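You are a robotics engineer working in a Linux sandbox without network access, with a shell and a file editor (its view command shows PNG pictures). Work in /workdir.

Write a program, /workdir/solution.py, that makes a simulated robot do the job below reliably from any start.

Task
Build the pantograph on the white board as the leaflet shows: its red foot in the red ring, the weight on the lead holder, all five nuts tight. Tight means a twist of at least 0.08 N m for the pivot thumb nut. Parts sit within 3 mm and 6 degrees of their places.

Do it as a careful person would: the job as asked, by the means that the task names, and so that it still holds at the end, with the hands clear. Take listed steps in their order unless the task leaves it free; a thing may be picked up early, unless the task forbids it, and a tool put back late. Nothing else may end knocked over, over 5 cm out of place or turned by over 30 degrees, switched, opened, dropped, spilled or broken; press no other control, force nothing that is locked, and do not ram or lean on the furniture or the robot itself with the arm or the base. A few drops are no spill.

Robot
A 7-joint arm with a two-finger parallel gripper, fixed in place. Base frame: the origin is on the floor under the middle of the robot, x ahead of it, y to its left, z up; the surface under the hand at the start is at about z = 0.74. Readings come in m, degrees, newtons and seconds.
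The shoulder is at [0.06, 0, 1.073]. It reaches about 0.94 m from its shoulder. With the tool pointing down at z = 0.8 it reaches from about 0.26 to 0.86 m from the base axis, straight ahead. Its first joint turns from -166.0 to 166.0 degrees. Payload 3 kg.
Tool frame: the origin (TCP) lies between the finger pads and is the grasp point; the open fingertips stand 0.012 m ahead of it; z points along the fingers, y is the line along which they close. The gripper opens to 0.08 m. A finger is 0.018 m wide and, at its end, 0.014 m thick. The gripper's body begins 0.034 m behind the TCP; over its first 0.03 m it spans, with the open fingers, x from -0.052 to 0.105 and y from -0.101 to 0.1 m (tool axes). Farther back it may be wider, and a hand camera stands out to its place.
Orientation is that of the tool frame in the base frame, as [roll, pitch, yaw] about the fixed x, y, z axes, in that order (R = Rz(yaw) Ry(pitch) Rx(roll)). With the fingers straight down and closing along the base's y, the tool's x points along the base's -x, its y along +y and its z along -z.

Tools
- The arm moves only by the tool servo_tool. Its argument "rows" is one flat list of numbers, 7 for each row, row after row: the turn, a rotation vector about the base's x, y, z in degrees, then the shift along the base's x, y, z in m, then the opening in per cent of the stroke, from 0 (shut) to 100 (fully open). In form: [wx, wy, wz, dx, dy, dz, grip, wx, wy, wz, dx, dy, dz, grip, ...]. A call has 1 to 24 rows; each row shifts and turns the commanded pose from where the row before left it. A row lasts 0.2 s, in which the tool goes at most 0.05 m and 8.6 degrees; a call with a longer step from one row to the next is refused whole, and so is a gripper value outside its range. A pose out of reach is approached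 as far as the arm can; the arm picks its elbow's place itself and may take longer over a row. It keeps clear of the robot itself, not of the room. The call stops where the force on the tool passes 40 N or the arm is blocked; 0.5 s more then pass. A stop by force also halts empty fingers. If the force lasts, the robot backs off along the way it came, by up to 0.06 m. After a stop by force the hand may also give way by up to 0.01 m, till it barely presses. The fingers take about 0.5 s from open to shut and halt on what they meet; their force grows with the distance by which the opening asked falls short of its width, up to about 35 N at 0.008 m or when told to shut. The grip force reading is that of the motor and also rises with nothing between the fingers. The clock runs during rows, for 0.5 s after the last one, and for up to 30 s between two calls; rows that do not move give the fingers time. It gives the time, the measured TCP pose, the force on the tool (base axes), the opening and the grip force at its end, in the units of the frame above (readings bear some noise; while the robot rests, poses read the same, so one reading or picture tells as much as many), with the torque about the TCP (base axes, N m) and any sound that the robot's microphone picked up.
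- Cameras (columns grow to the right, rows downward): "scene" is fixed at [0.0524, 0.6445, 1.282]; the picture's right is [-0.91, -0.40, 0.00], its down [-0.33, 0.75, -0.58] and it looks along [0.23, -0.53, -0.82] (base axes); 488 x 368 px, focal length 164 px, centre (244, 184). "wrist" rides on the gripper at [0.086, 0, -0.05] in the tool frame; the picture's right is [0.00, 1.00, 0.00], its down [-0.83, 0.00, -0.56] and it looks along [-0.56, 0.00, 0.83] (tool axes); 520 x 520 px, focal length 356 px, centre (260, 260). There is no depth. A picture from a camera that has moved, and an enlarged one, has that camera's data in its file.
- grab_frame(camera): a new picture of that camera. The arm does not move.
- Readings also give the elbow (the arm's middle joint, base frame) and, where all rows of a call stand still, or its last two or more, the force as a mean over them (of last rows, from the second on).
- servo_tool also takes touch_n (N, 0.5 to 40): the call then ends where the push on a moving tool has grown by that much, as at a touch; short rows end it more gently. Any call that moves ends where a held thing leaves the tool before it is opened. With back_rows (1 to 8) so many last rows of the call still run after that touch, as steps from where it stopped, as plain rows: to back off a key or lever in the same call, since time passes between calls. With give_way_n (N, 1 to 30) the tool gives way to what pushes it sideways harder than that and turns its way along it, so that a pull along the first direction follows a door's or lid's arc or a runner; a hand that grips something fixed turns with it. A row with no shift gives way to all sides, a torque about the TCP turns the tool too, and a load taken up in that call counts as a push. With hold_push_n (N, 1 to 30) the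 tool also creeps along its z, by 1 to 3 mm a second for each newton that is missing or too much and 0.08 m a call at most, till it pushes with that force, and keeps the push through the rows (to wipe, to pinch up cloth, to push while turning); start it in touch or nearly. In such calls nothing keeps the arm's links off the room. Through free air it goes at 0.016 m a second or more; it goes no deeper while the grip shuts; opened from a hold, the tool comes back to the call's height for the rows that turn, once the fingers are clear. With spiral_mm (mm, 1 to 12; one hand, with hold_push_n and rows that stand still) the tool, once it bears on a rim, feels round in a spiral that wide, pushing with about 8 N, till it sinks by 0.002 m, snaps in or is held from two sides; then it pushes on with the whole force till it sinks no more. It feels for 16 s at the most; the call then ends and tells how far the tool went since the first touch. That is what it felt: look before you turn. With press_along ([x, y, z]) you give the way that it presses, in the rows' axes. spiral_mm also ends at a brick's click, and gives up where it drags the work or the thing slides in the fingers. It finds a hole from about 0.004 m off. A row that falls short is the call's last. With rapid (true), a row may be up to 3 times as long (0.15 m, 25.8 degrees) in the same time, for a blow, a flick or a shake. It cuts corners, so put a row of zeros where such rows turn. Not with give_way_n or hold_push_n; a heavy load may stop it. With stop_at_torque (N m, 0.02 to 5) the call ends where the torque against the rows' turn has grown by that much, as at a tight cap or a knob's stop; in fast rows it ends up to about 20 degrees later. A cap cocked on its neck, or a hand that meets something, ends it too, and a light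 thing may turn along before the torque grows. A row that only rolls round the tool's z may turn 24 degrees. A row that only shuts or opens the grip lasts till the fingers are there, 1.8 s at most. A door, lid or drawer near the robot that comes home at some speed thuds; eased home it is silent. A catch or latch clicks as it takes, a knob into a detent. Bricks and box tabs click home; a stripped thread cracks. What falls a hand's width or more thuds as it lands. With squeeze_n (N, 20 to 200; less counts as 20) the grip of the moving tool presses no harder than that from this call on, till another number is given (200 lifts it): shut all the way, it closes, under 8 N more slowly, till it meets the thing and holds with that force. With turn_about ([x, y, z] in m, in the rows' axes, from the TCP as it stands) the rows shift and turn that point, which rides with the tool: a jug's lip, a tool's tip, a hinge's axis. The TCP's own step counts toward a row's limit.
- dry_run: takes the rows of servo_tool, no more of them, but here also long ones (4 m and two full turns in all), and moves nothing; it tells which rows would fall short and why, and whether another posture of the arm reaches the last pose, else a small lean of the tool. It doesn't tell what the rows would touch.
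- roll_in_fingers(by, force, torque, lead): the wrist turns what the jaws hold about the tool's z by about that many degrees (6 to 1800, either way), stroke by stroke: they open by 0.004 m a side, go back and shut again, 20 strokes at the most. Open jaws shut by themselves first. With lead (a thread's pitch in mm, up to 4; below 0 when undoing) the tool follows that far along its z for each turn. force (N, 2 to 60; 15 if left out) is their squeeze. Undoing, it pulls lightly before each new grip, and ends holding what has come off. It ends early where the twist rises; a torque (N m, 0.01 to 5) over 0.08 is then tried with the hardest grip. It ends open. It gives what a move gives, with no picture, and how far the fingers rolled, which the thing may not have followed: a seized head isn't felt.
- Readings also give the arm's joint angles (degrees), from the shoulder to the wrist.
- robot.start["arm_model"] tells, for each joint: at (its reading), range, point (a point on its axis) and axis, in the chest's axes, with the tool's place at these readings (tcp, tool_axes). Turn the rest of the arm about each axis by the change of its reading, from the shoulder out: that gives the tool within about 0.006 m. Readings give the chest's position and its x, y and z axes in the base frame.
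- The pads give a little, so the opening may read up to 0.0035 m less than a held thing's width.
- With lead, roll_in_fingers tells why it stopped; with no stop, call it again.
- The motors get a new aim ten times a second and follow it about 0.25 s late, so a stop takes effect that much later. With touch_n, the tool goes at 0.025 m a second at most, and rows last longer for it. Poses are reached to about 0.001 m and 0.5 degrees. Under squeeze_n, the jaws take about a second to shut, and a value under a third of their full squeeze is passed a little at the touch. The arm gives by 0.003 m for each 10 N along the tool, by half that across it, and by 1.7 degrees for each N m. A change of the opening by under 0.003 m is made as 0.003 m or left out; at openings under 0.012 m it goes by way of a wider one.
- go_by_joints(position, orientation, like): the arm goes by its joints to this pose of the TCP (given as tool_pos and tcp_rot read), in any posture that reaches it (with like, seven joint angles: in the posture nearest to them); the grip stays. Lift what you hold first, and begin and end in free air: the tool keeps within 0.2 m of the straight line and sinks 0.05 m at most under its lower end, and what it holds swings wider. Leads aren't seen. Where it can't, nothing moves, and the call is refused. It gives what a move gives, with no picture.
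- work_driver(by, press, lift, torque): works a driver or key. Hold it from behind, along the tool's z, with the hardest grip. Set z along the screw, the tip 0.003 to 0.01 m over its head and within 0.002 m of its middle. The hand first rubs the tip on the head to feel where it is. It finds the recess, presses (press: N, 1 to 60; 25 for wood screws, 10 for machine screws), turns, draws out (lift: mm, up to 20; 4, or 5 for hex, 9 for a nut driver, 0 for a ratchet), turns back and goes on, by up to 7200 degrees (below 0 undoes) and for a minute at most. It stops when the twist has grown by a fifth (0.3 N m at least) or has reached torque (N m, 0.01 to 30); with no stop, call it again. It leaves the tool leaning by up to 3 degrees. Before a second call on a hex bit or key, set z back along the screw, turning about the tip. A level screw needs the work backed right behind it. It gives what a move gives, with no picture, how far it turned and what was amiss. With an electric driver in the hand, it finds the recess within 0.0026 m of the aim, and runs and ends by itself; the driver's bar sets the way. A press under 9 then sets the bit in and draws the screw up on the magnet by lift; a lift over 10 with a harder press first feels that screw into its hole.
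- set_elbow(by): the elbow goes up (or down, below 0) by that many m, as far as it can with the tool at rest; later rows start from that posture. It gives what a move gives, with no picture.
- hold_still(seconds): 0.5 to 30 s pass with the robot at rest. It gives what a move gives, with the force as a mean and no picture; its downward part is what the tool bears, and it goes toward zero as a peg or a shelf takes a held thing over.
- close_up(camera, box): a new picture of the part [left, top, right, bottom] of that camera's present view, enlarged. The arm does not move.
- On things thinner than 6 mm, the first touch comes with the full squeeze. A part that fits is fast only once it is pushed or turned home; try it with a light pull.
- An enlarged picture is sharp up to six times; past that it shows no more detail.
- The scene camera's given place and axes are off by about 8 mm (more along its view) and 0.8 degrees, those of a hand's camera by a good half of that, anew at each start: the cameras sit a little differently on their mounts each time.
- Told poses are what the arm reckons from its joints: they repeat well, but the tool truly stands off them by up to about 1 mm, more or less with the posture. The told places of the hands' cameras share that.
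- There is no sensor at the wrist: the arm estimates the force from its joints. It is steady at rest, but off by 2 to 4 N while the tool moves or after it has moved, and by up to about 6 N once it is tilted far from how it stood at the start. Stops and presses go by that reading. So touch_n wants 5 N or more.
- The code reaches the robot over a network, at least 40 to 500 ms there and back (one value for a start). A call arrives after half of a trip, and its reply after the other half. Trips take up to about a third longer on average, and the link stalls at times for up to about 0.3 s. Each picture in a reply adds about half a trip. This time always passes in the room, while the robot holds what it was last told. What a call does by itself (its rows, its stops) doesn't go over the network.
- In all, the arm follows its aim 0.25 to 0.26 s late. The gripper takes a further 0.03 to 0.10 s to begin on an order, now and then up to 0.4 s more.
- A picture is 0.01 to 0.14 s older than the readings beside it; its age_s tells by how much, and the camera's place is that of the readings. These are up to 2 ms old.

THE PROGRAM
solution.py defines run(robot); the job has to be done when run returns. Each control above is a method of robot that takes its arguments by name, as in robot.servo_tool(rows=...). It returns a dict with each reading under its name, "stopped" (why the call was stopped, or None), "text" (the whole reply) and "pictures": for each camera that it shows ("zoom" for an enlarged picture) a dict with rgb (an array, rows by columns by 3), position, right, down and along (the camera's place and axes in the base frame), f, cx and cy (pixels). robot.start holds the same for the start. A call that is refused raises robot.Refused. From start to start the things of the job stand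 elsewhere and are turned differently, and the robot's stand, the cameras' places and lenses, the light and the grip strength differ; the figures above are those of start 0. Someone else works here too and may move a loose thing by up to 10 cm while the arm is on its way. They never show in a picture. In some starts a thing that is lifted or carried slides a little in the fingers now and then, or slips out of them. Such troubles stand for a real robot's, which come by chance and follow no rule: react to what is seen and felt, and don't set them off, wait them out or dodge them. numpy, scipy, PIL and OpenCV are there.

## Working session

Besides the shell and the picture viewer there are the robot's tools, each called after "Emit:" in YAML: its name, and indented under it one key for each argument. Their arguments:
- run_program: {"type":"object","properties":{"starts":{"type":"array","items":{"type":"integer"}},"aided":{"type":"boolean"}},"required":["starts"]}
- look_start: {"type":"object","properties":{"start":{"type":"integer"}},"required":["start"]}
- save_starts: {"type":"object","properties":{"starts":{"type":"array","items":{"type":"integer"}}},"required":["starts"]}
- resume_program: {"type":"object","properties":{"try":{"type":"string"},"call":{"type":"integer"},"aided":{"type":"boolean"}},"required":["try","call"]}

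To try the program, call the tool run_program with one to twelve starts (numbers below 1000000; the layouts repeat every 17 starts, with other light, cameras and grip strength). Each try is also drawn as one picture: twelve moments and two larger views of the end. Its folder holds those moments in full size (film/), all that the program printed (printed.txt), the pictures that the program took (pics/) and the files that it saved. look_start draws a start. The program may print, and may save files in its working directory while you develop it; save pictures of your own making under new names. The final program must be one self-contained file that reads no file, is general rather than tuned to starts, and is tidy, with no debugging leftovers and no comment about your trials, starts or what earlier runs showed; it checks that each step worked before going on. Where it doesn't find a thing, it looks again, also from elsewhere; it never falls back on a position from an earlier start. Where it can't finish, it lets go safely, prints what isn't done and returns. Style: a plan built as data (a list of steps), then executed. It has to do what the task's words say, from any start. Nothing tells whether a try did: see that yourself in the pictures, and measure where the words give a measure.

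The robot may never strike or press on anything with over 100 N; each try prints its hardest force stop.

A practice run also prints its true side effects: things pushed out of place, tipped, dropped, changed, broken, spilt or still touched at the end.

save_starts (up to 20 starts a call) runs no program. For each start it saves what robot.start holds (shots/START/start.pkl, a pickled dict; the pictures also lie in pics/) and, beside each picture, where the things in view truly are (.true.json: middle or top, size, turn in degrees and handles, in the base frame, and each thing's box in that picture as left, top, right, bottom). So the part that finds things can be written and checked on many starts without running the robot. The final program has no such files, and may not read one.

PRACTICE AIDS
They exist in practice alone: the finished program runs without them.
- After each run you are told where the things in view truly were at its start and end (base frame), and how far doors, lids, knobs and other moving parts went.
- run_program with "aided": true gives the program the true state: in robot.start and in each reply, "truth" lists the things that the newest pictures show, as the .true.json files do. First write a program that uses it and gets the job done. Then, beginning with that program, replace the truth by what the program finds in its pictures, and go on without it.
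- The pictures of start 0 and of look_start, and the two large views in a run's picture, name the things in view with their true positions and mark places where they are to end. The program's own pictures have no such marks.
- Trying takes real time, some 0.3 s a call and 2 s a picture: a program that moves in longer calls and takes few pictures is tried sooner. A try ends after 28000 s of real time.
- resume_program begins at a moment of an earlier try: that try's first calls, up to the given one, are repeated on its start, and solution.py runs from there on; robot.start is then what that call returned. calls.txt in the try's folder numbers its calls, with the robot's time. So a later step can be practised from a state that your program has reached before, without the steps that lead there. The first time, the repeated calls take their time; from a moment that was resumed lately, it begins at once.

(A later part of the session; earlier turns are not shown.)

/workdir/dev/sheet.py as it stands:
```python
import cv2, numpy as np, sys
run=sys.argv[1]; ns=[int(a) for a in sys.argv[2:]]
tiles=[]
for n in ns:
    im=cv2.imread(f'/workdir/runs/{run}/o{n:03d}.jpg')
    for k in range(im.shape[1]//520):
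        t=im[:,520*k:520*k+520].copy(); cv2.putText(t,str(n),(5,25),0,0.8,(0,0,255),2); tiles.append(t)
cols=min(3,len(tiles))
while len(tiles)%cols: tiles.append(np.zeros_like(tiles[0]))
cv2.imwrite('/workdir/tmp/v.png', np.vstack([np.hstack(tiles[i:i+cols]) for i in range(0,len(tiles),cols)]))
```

View /workdir/tmp/v.png

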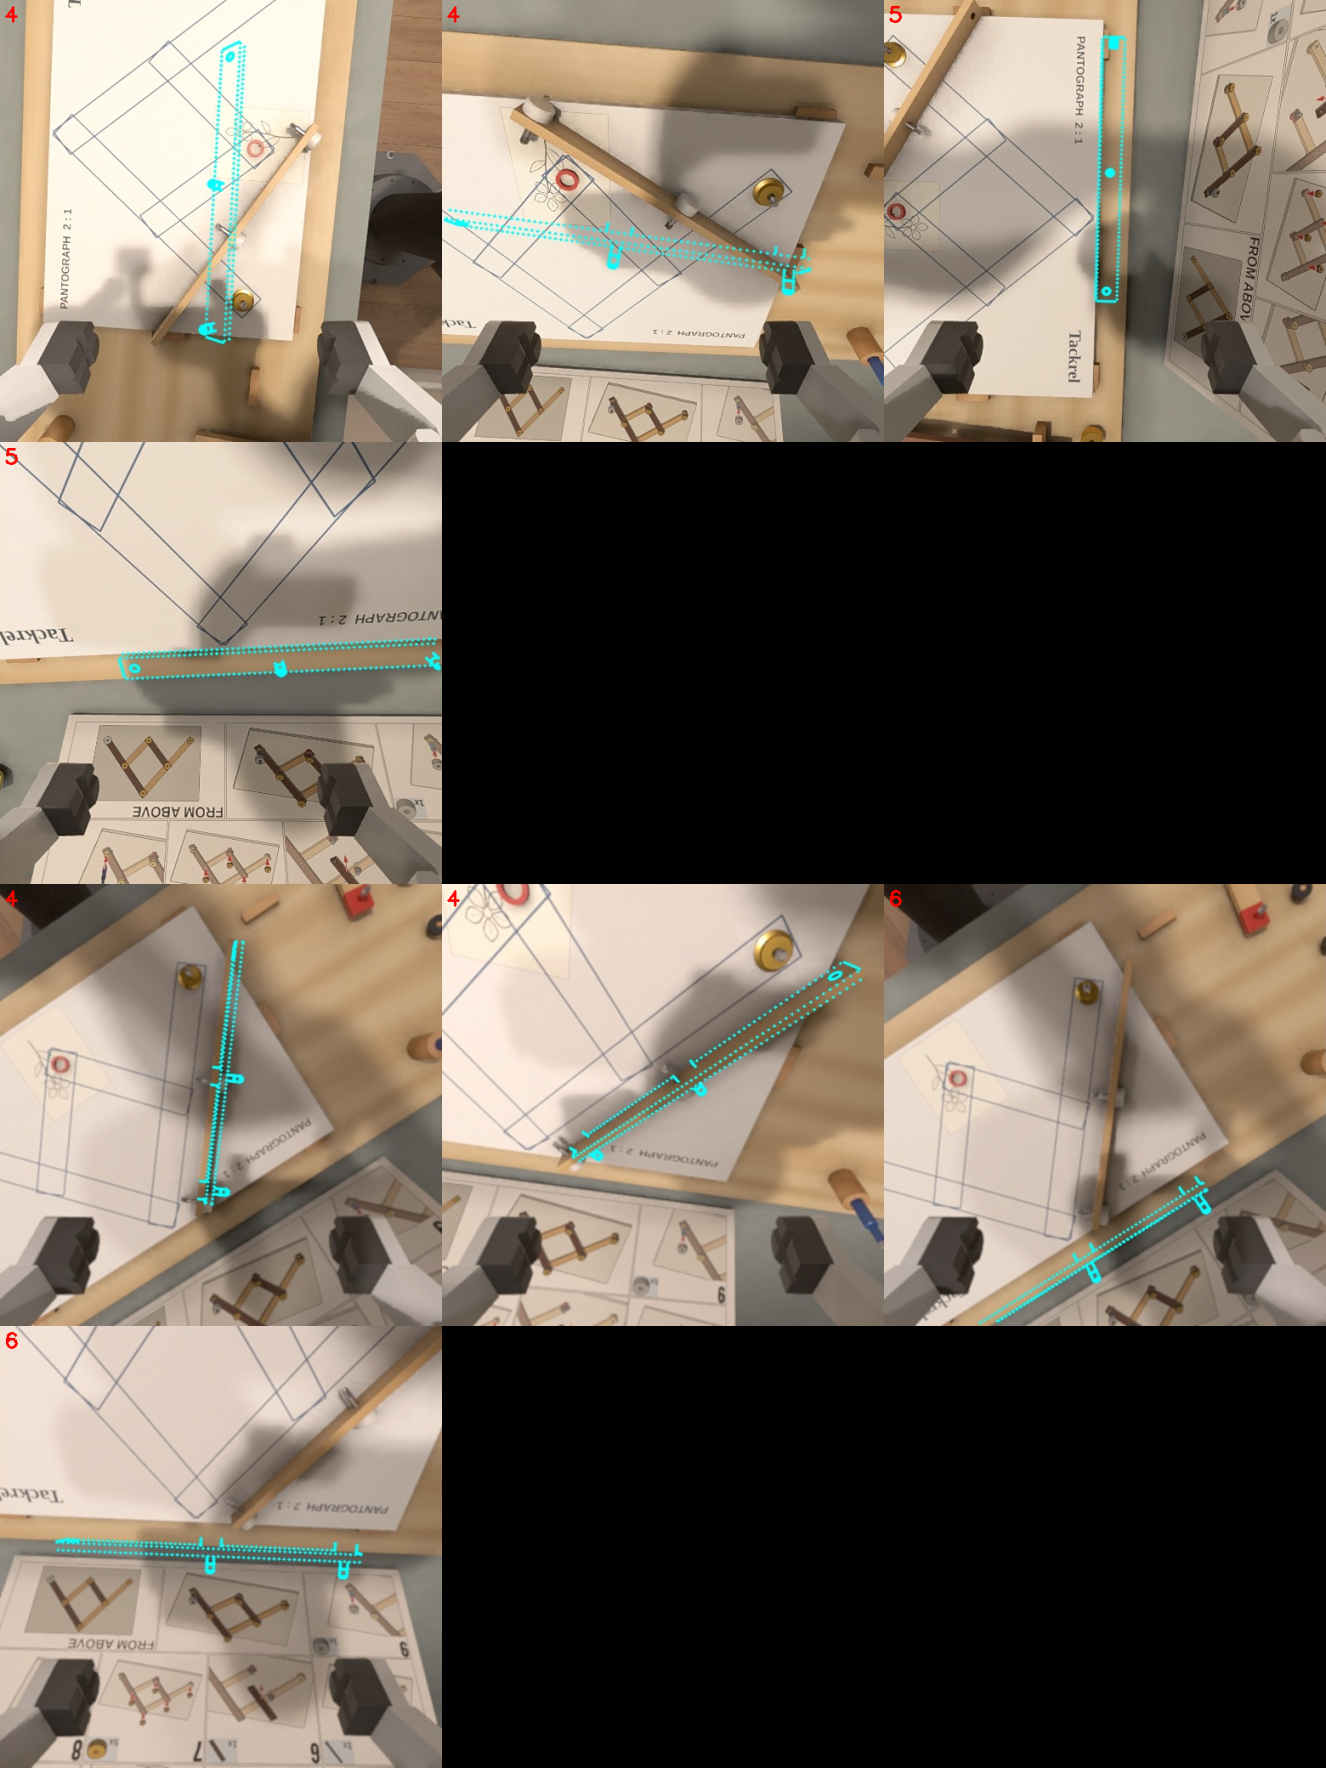

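```bash
cd /workdir && grep -v '^   #\|^stock\|^twist\|^stroke\|seated nut' runs/027_start58/trace.txt | cut -c1-150 | sed -n '/STEP nut tight on the red/,$p' | head -7; grep -v '^   #\|^stock' runs/027_start60/trace.txt | cut -c1-150 | sed -n '/FORCED DROP lead/,$p' | grep inspect | head -5; grep -v '^   #\|^stock' runs/027_start58/trace.txt | grep -B3 'no room to take the washer' | cut -c1-150;  grep -v '^   #\|^stock' runs/027_start66/trace.txt | cut -c1-150 | sed -n '/FORCED DROP/,$p' | grep -v 'in hand\|hover\|STEP' | head -32
```

```text
STEP nut tight on the red stud
148 inspect nut fit 0.20 at [ 417.8 -107.4    8.3] yaw 0.00 tilt 180.0 ERR [ 337.3 -120.5  -30.2] tilt 1 turn 50.0
149 inspect nut fit 0.07 at [-441.8  -58.6  -19. ] yaw -0.00 tilt 0.0 ERR [-286.3   16.7  -34.5] tilt 0 turn -11.0
150 inspect nut fit 0.49 at [-316.5  110.5    4. ] yaw -23.63 tilt 90.1 ERR [-158.7  191.3  -17.5] tilt 0 turn -11.0
151 inspect nut fit 0.25 at [-252.6   57.9   26.3] yaw -37.99 tilt 105.3 ERR [-100.   128.2    3.2] tilt 0 turn -11.0
152 inspect nut fit 0.53 at [ 18.1 -57.2  12.5] yaw 0.00 tilt 180.0 ERR [-62.4 -70.3 -26. ] tilt 1 turn 50.0
153 before grasp nut fit 0.38 at [ 18.1 -57.3  12.5] yaw 0.00 tilt 180.0 d [ 0.08  0.08 -0.  ] [ 0. -0. -0.] ERR [-62.3 -70.4 -26. ] tilt 1 turn 50.0
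151 inspect lead holder fit 0.17 at [60.2 13.5 25.6] yaw -62.82 tilt 137.3 ERR [98.7  8.7 -9.3] tilt 90
152 inspect lead holder fit 0.30 at [-284.6   92.4   63.1] yaw 116.64 tilt 140.8
153 inspect lead holder fit 0.20 at [-313.8  106.7   -6.7] yaw -0.01 tilt 1.2
154 inspect lead holder fit 0.34 at [-41.  -51.6  -1.6] yaw 20.40 tilt 108.7 ERR [  3.2   2.4 -19.9] tilt 90
155 inspect lead holder fit 0.59 at [-44.5 -53.8   2.6] yaw 12.17 tilt 82.8 ERR [0.1 2.1 2.1] tilt 90
TROUBLE the washer is not in the fingers
STEP washer on the left stud
018 inspect washer fit 0.80 at [-171.9  -54.3   -0. ] yaw 0.00 tilt 0.0 ERR [ 0.2  0.2 -0.5] tilt 0
TROUBLE the hand has no room to take the washer
--
STEP washer on the red stud
041 inspect washer fit 0.13 at [-363.3 -211.5  -49.7] yaw -1.66 tilt 71.4
042 inspect washer fit 0.84 at [-172.   -54.1   -0. ] yaw 0.00 tilt 0.0 ERR [ 0.1  0.4 -0.5] tilt 0
TROUBLE the hand has no room to take the washer
FORCED DROP washer [-223.  -10.   47.]
TROUBLE the washer is not in the fingers
030 inspect washer fit 0.86 at [-277.2  -21.7  -10. ] yaw -0.00 tilt 0.0 ERR [-1.  -0.8  0.6] tilt 0
031 before grasp washer fit 0.98 at [-277.7  -21.6   -9.8] yaw -0.00 tilt 0.0 d [-0.55  0.15  0.16] [ 0.01  0.   -0.  ] ERR [-1.5 -0.7  0.7] tilt 0
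TROUBLE the washer is not in the fingers
032 inspect washer fit 0.96 at [-277.   -20.4  -10. ] yaw -0.00 tilt 0.0 ERR [-0.8  0.4  0.6] tilt 0
033 before grasp washer fit 0.98 at [-277.3  -21.3   -9.8] yaw -0.00 tilt 0.0 d [-0.29 -0.9   0.21] [ 0.01  0.01 -0.  ] ERR [-1.1 -0.5  0.8] tilt 0
035 seat stud fit 0.79 at [75.6 17.5  0.3] yaw -0.00 tilt 0.2 d [-1.92  0.82  0.32] [ 0.18 -0.05 -0.  ]
FORCED DROP washer [76. 17. 47.]
TROUBLE the washer is not in the fingers
registered [-0.13  0.01 -0.  ]
037 review long pale bar fit 0.80 at [-154.8  -74.4    7.9] yaw 50.02 tilt 0.3 d [0.57 0.8  0.51] [-0.2  -0.27  0.25] ERR [-1.2  0.4  0.6] yaw 0.15 ti
038 review short pale bar fit 0.76 at [  0.2 -75.3   8. ] yaw 50.66 tilt 0.3 d [-0.12  0.58  0.27] [-0.16 -0.25  0.89] ERR [-0.4  0.2  0.3] yaw -0.22 
039 review washer fit 0.99 at [-78.3  17.9  15. ] yaw 60.00 tilt 0.1 d [-0.79  1.31 -0.01] [-0.07 -0.   60.  ] ERR [-1.   0.1  0.5] tilt 0
040 review washer fit 0.99 at [ -0.9 110.   15. ] yaw 60.00 tilt 0.0 d [-0.88  1.8   0.01] [-0.02 -0.02 60.  ] ERR [-1.6  0.4  0.6] tilt 0
aside [1.34 1.52]
041 before grasp short pale bar fit 0.86 at [ -0.1 -75.1   8.1] yaw 50.68 tilt 0.3 d [-0.02  0.41  0.13] [ 0.   -0.06  0.02] ERR [-0.7  0.4  0.4] yaw 
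registered [ 0.13  0.11 -0.  ]
042 review long pale bar fit 0.83 at [-154.8  -74.1    8. ] yaw 49.99 tilt 0.3 d [0.77 0.9  0.58] [-0.2  -0.27  0.22] ERR [-1.   0.8  0.6] yaw 0.09 ti
043 review short pale bar fit 0.84 at [ -0.2 -74.8   8. ] yaw 50.01 tilt 0.4 d [-0.05  0.55  0.33] [-0.17 -0.31  0.24] ERR [-0.9  1.   0.4] yaw 0.11 t
044 review washer fit 1.00 at [-78.3  17.9  15. ] yaw 60.00 tilt 0.1 d [-0.82  1.31 -0.02] [-0.07 -0.01 60.  ] ERR [-0.9  0.2  0.5] tilt 0
045 review washer fit 0.99 at [ -0.9 110.   15. ] yaw 60.00 tilt 0.0 d [-0.86  1.79  0.01] [-0.02 -0.03 60.  ] ERR [-1.4  0.5  0.6] tilt 0
aside [1.37 0.81]
046 inspect washer fit 0.24 at [81.   9.5 10.3] yaw 53.38 tilt 87.0 ERR [ 4.6 -7.6 -6. ] tilt 0
047 inspect washer fit 0.88 at [-385.8 -104.7   -2. ] yaw -0.00 tilt 0.0 ERR [-1.3  0.1  0.6] tilt 0
048 before grasp washer fit 0.98 at [-385.4 -104.9   -1.8] yaw -0.00 tilt 0.0 d [ 0.42 -0.27  0.21] [ 0.01  0.01 -0.  ] ERR [-0.8 -0.1  0.8] tilt 0
050 seat stud fit 0.72 at [76.4 17.1  0.5] yaw -0.00 tilt 0.1 d [-1.15  0.49  0.51] [ 0.03 -0.06 -0.  ]
lowered 5.0
052 seated washer fit 0.93 at [76.5 17.8 19.5] yaw 45.00 tilt 0.1 d [0.65 0.38 4.46] [-0.02  0.06 -0.  ] ERR [-0.9  1.1  1. ] tilt 0
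TROUBLE the washer is not seated
053 inspect washer fit 0.54 at [78.6  6.1  8.2] yaw 10.53 tilt 46.4 ERR [-0.7 -9.1 -6.9] tilt 0
TROUBLE the hand has no room to take the washer
```

```bash
cd /workdir && grep -n '^031 before' -A6 runs/027_start66/trace.txt | cut -c1-230; echo; grep -B2 'is not in the fingers' runs/027_*/trace.txt runs/020_*/trace.txt | grep '#' | grep 'left the' | sed -E 's/runs\/(0..)_start([0-9]+).*servo_tool (\{[^}]*\}) (\[[^]]*\]).*/\1 \2 \3 \4/' ; python3 dev/sheet.py 027_start60 151 155 >/dev/null; cp tmp/v.png tmp/a.png; python3 dev/sheet.py 027_start58 18 $(grep 'inspect nut' runs/027_start58/trace.txt | tail -1 | cut -c1-3) > /dev/null; python3 - <<'E'
import cv2,numpy as np
a=cv2.imread('/workdir/tmp/a.png');b=cv2.imread('/workdir/tmp/v.png')
t=lambda a:np.hstack([a[:520],a[520:,:520]])
cv2.imwrite('/workdir/tmp/v.png',cv2.resize(np.vstack([t(a),t(b)]),None,fx=.75,fy=.75,interpolation=cv2.INTER_AREA))
E
```

```text
167:031 before grasp washer fit 0.98 at [-277.7  -21.6   -9.8] yaw -0.00 tilt 0.0 d [-0.55  0.15  0.16] [ 0.01  0.   -0.  ] ERR [-1.5 -0.7  0.7] tilt 0
168-   # 173 296.6 servo_tool {'rows': 3} [-276.9  -20.8   28.6] h-239.6 l0.1 F [1.9, 0.3, 1.3] T [0.09, 0.06, 0.13] w 0.0323 0.1 q 56 9 -1 
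169-   # 174 297.7 servo_tool {'rows': 1} [-276.5  -21.9   16.8] h-240.2 l0.2 F [1.5, 0.5, 0.0] T [-0.07, 0.14, 0.09] w 0.0323 0.0 q 56 9 0 
170-   # 175 298.6 servo_tool {'rows': 1} [-277.2  -21.2   17.9] h-240.2 l0.2 F [1.7, -0.6, 1.0] T [0.07, 0.14, 0.14] w 0.0323 0.1 q 57 9 0 
171-   # 176 300.4 servo_tool {'rows': 5, 'touch_n': 8} [-276.8  -20.8    3.8] h-240.2 l0.2 F [3.1, 0.2, 0.6] T [-0.01, 0.35, 0.23] w 0.0323 0.1 q 57 8 0 
172-   # 177 301.6 servo_tool {'rows': 1, 'squeeze_n': 200} [-276.8  -20.9    3.8] h-239.7 l0.2 F [2.0, 0.0, 0.4] T [0.0, 0.26, 0.23] w 0.0166 35.8 q 57 8 0 
173-   # 178 303.2 servo_tool {'rows': 3} [-277.   -21.6   21.4] h-239.7 l0.2 F [1.1, -0.5, -0.3] T [0.25, 0.1, 0.13] w 0.0 26.0 q 56 9 0 stopped in row 3: the held thing left the tool; the commanded pose is now the measured one

027 54 {'rows': 18} [-152.1  -46.1   57.7]
027 55 {'rows': 3} [86.8 86.  31.7]
027 57 {'rows': 23} [187.2 115.8  58.3]
027 60 {'rows': 1} [255.3  -4.5  40.3]
027 63 {'rows': 3} [-284.2  -18.8   22.4]
027 66 {'rows': 3} [-277.   -21.6   21.4]
020 37 {'rows': 17} [ 18.9 128.5 112.5]
020 37 {'rows': 23} [-45.6  38.4  67. ]
020 38 {'rows': 24} [-202.5 -120.1   47. ]
020 42 {'rows': 24} [-245.7   15.2   63.5]
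020 43 {'rows': 1} [-385.5   75.4   46.1]
020 44 {'rows': 3} [-250.2  -41.5   21.7]
020 44 {'rows': 16} [-220.6  -81.8   40. ]
020 44 {'rows': 15} [-61.8 -52.4  75.3]
```

View /workdir/tmp/v.png

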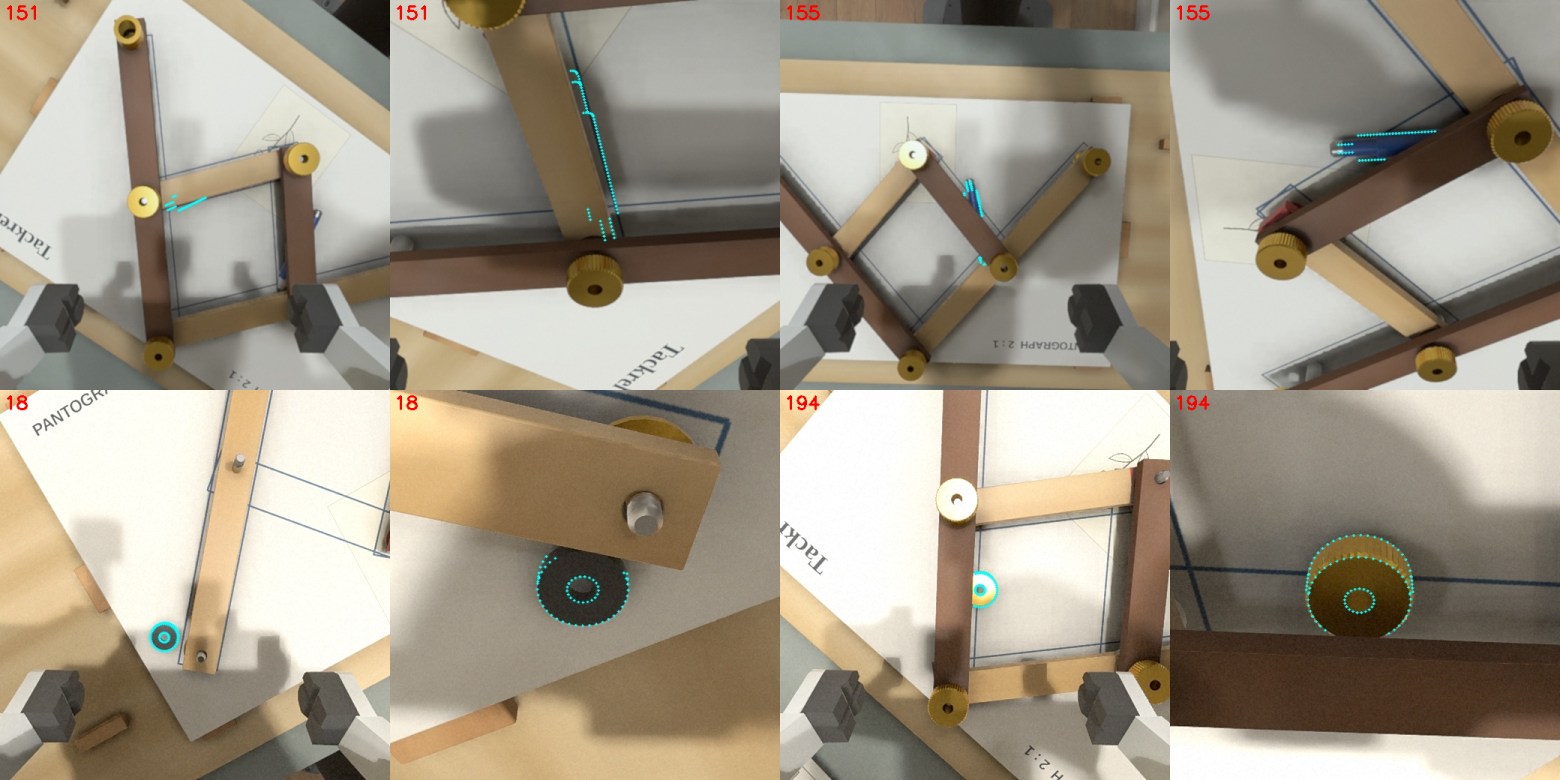

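```bash
cd /workdir; wc -l dev/src/*.py dev/debug.py
```

```text
   128 dev/src/a_head.py
   253 dev/src/b_arm.py
   189 dev/src/c_board.py
   169 dev/src/d_shapes.py
   203 dev/src/e_fit.py
   109 dev/src/f_spot.py
   252 dev/src/g_bench.py
   138 dev/src/h_plan.py
   529 dev/src/i_work.py
   117 dev/src/j_run.py
    67 dev/debug.py
  2154 total
```

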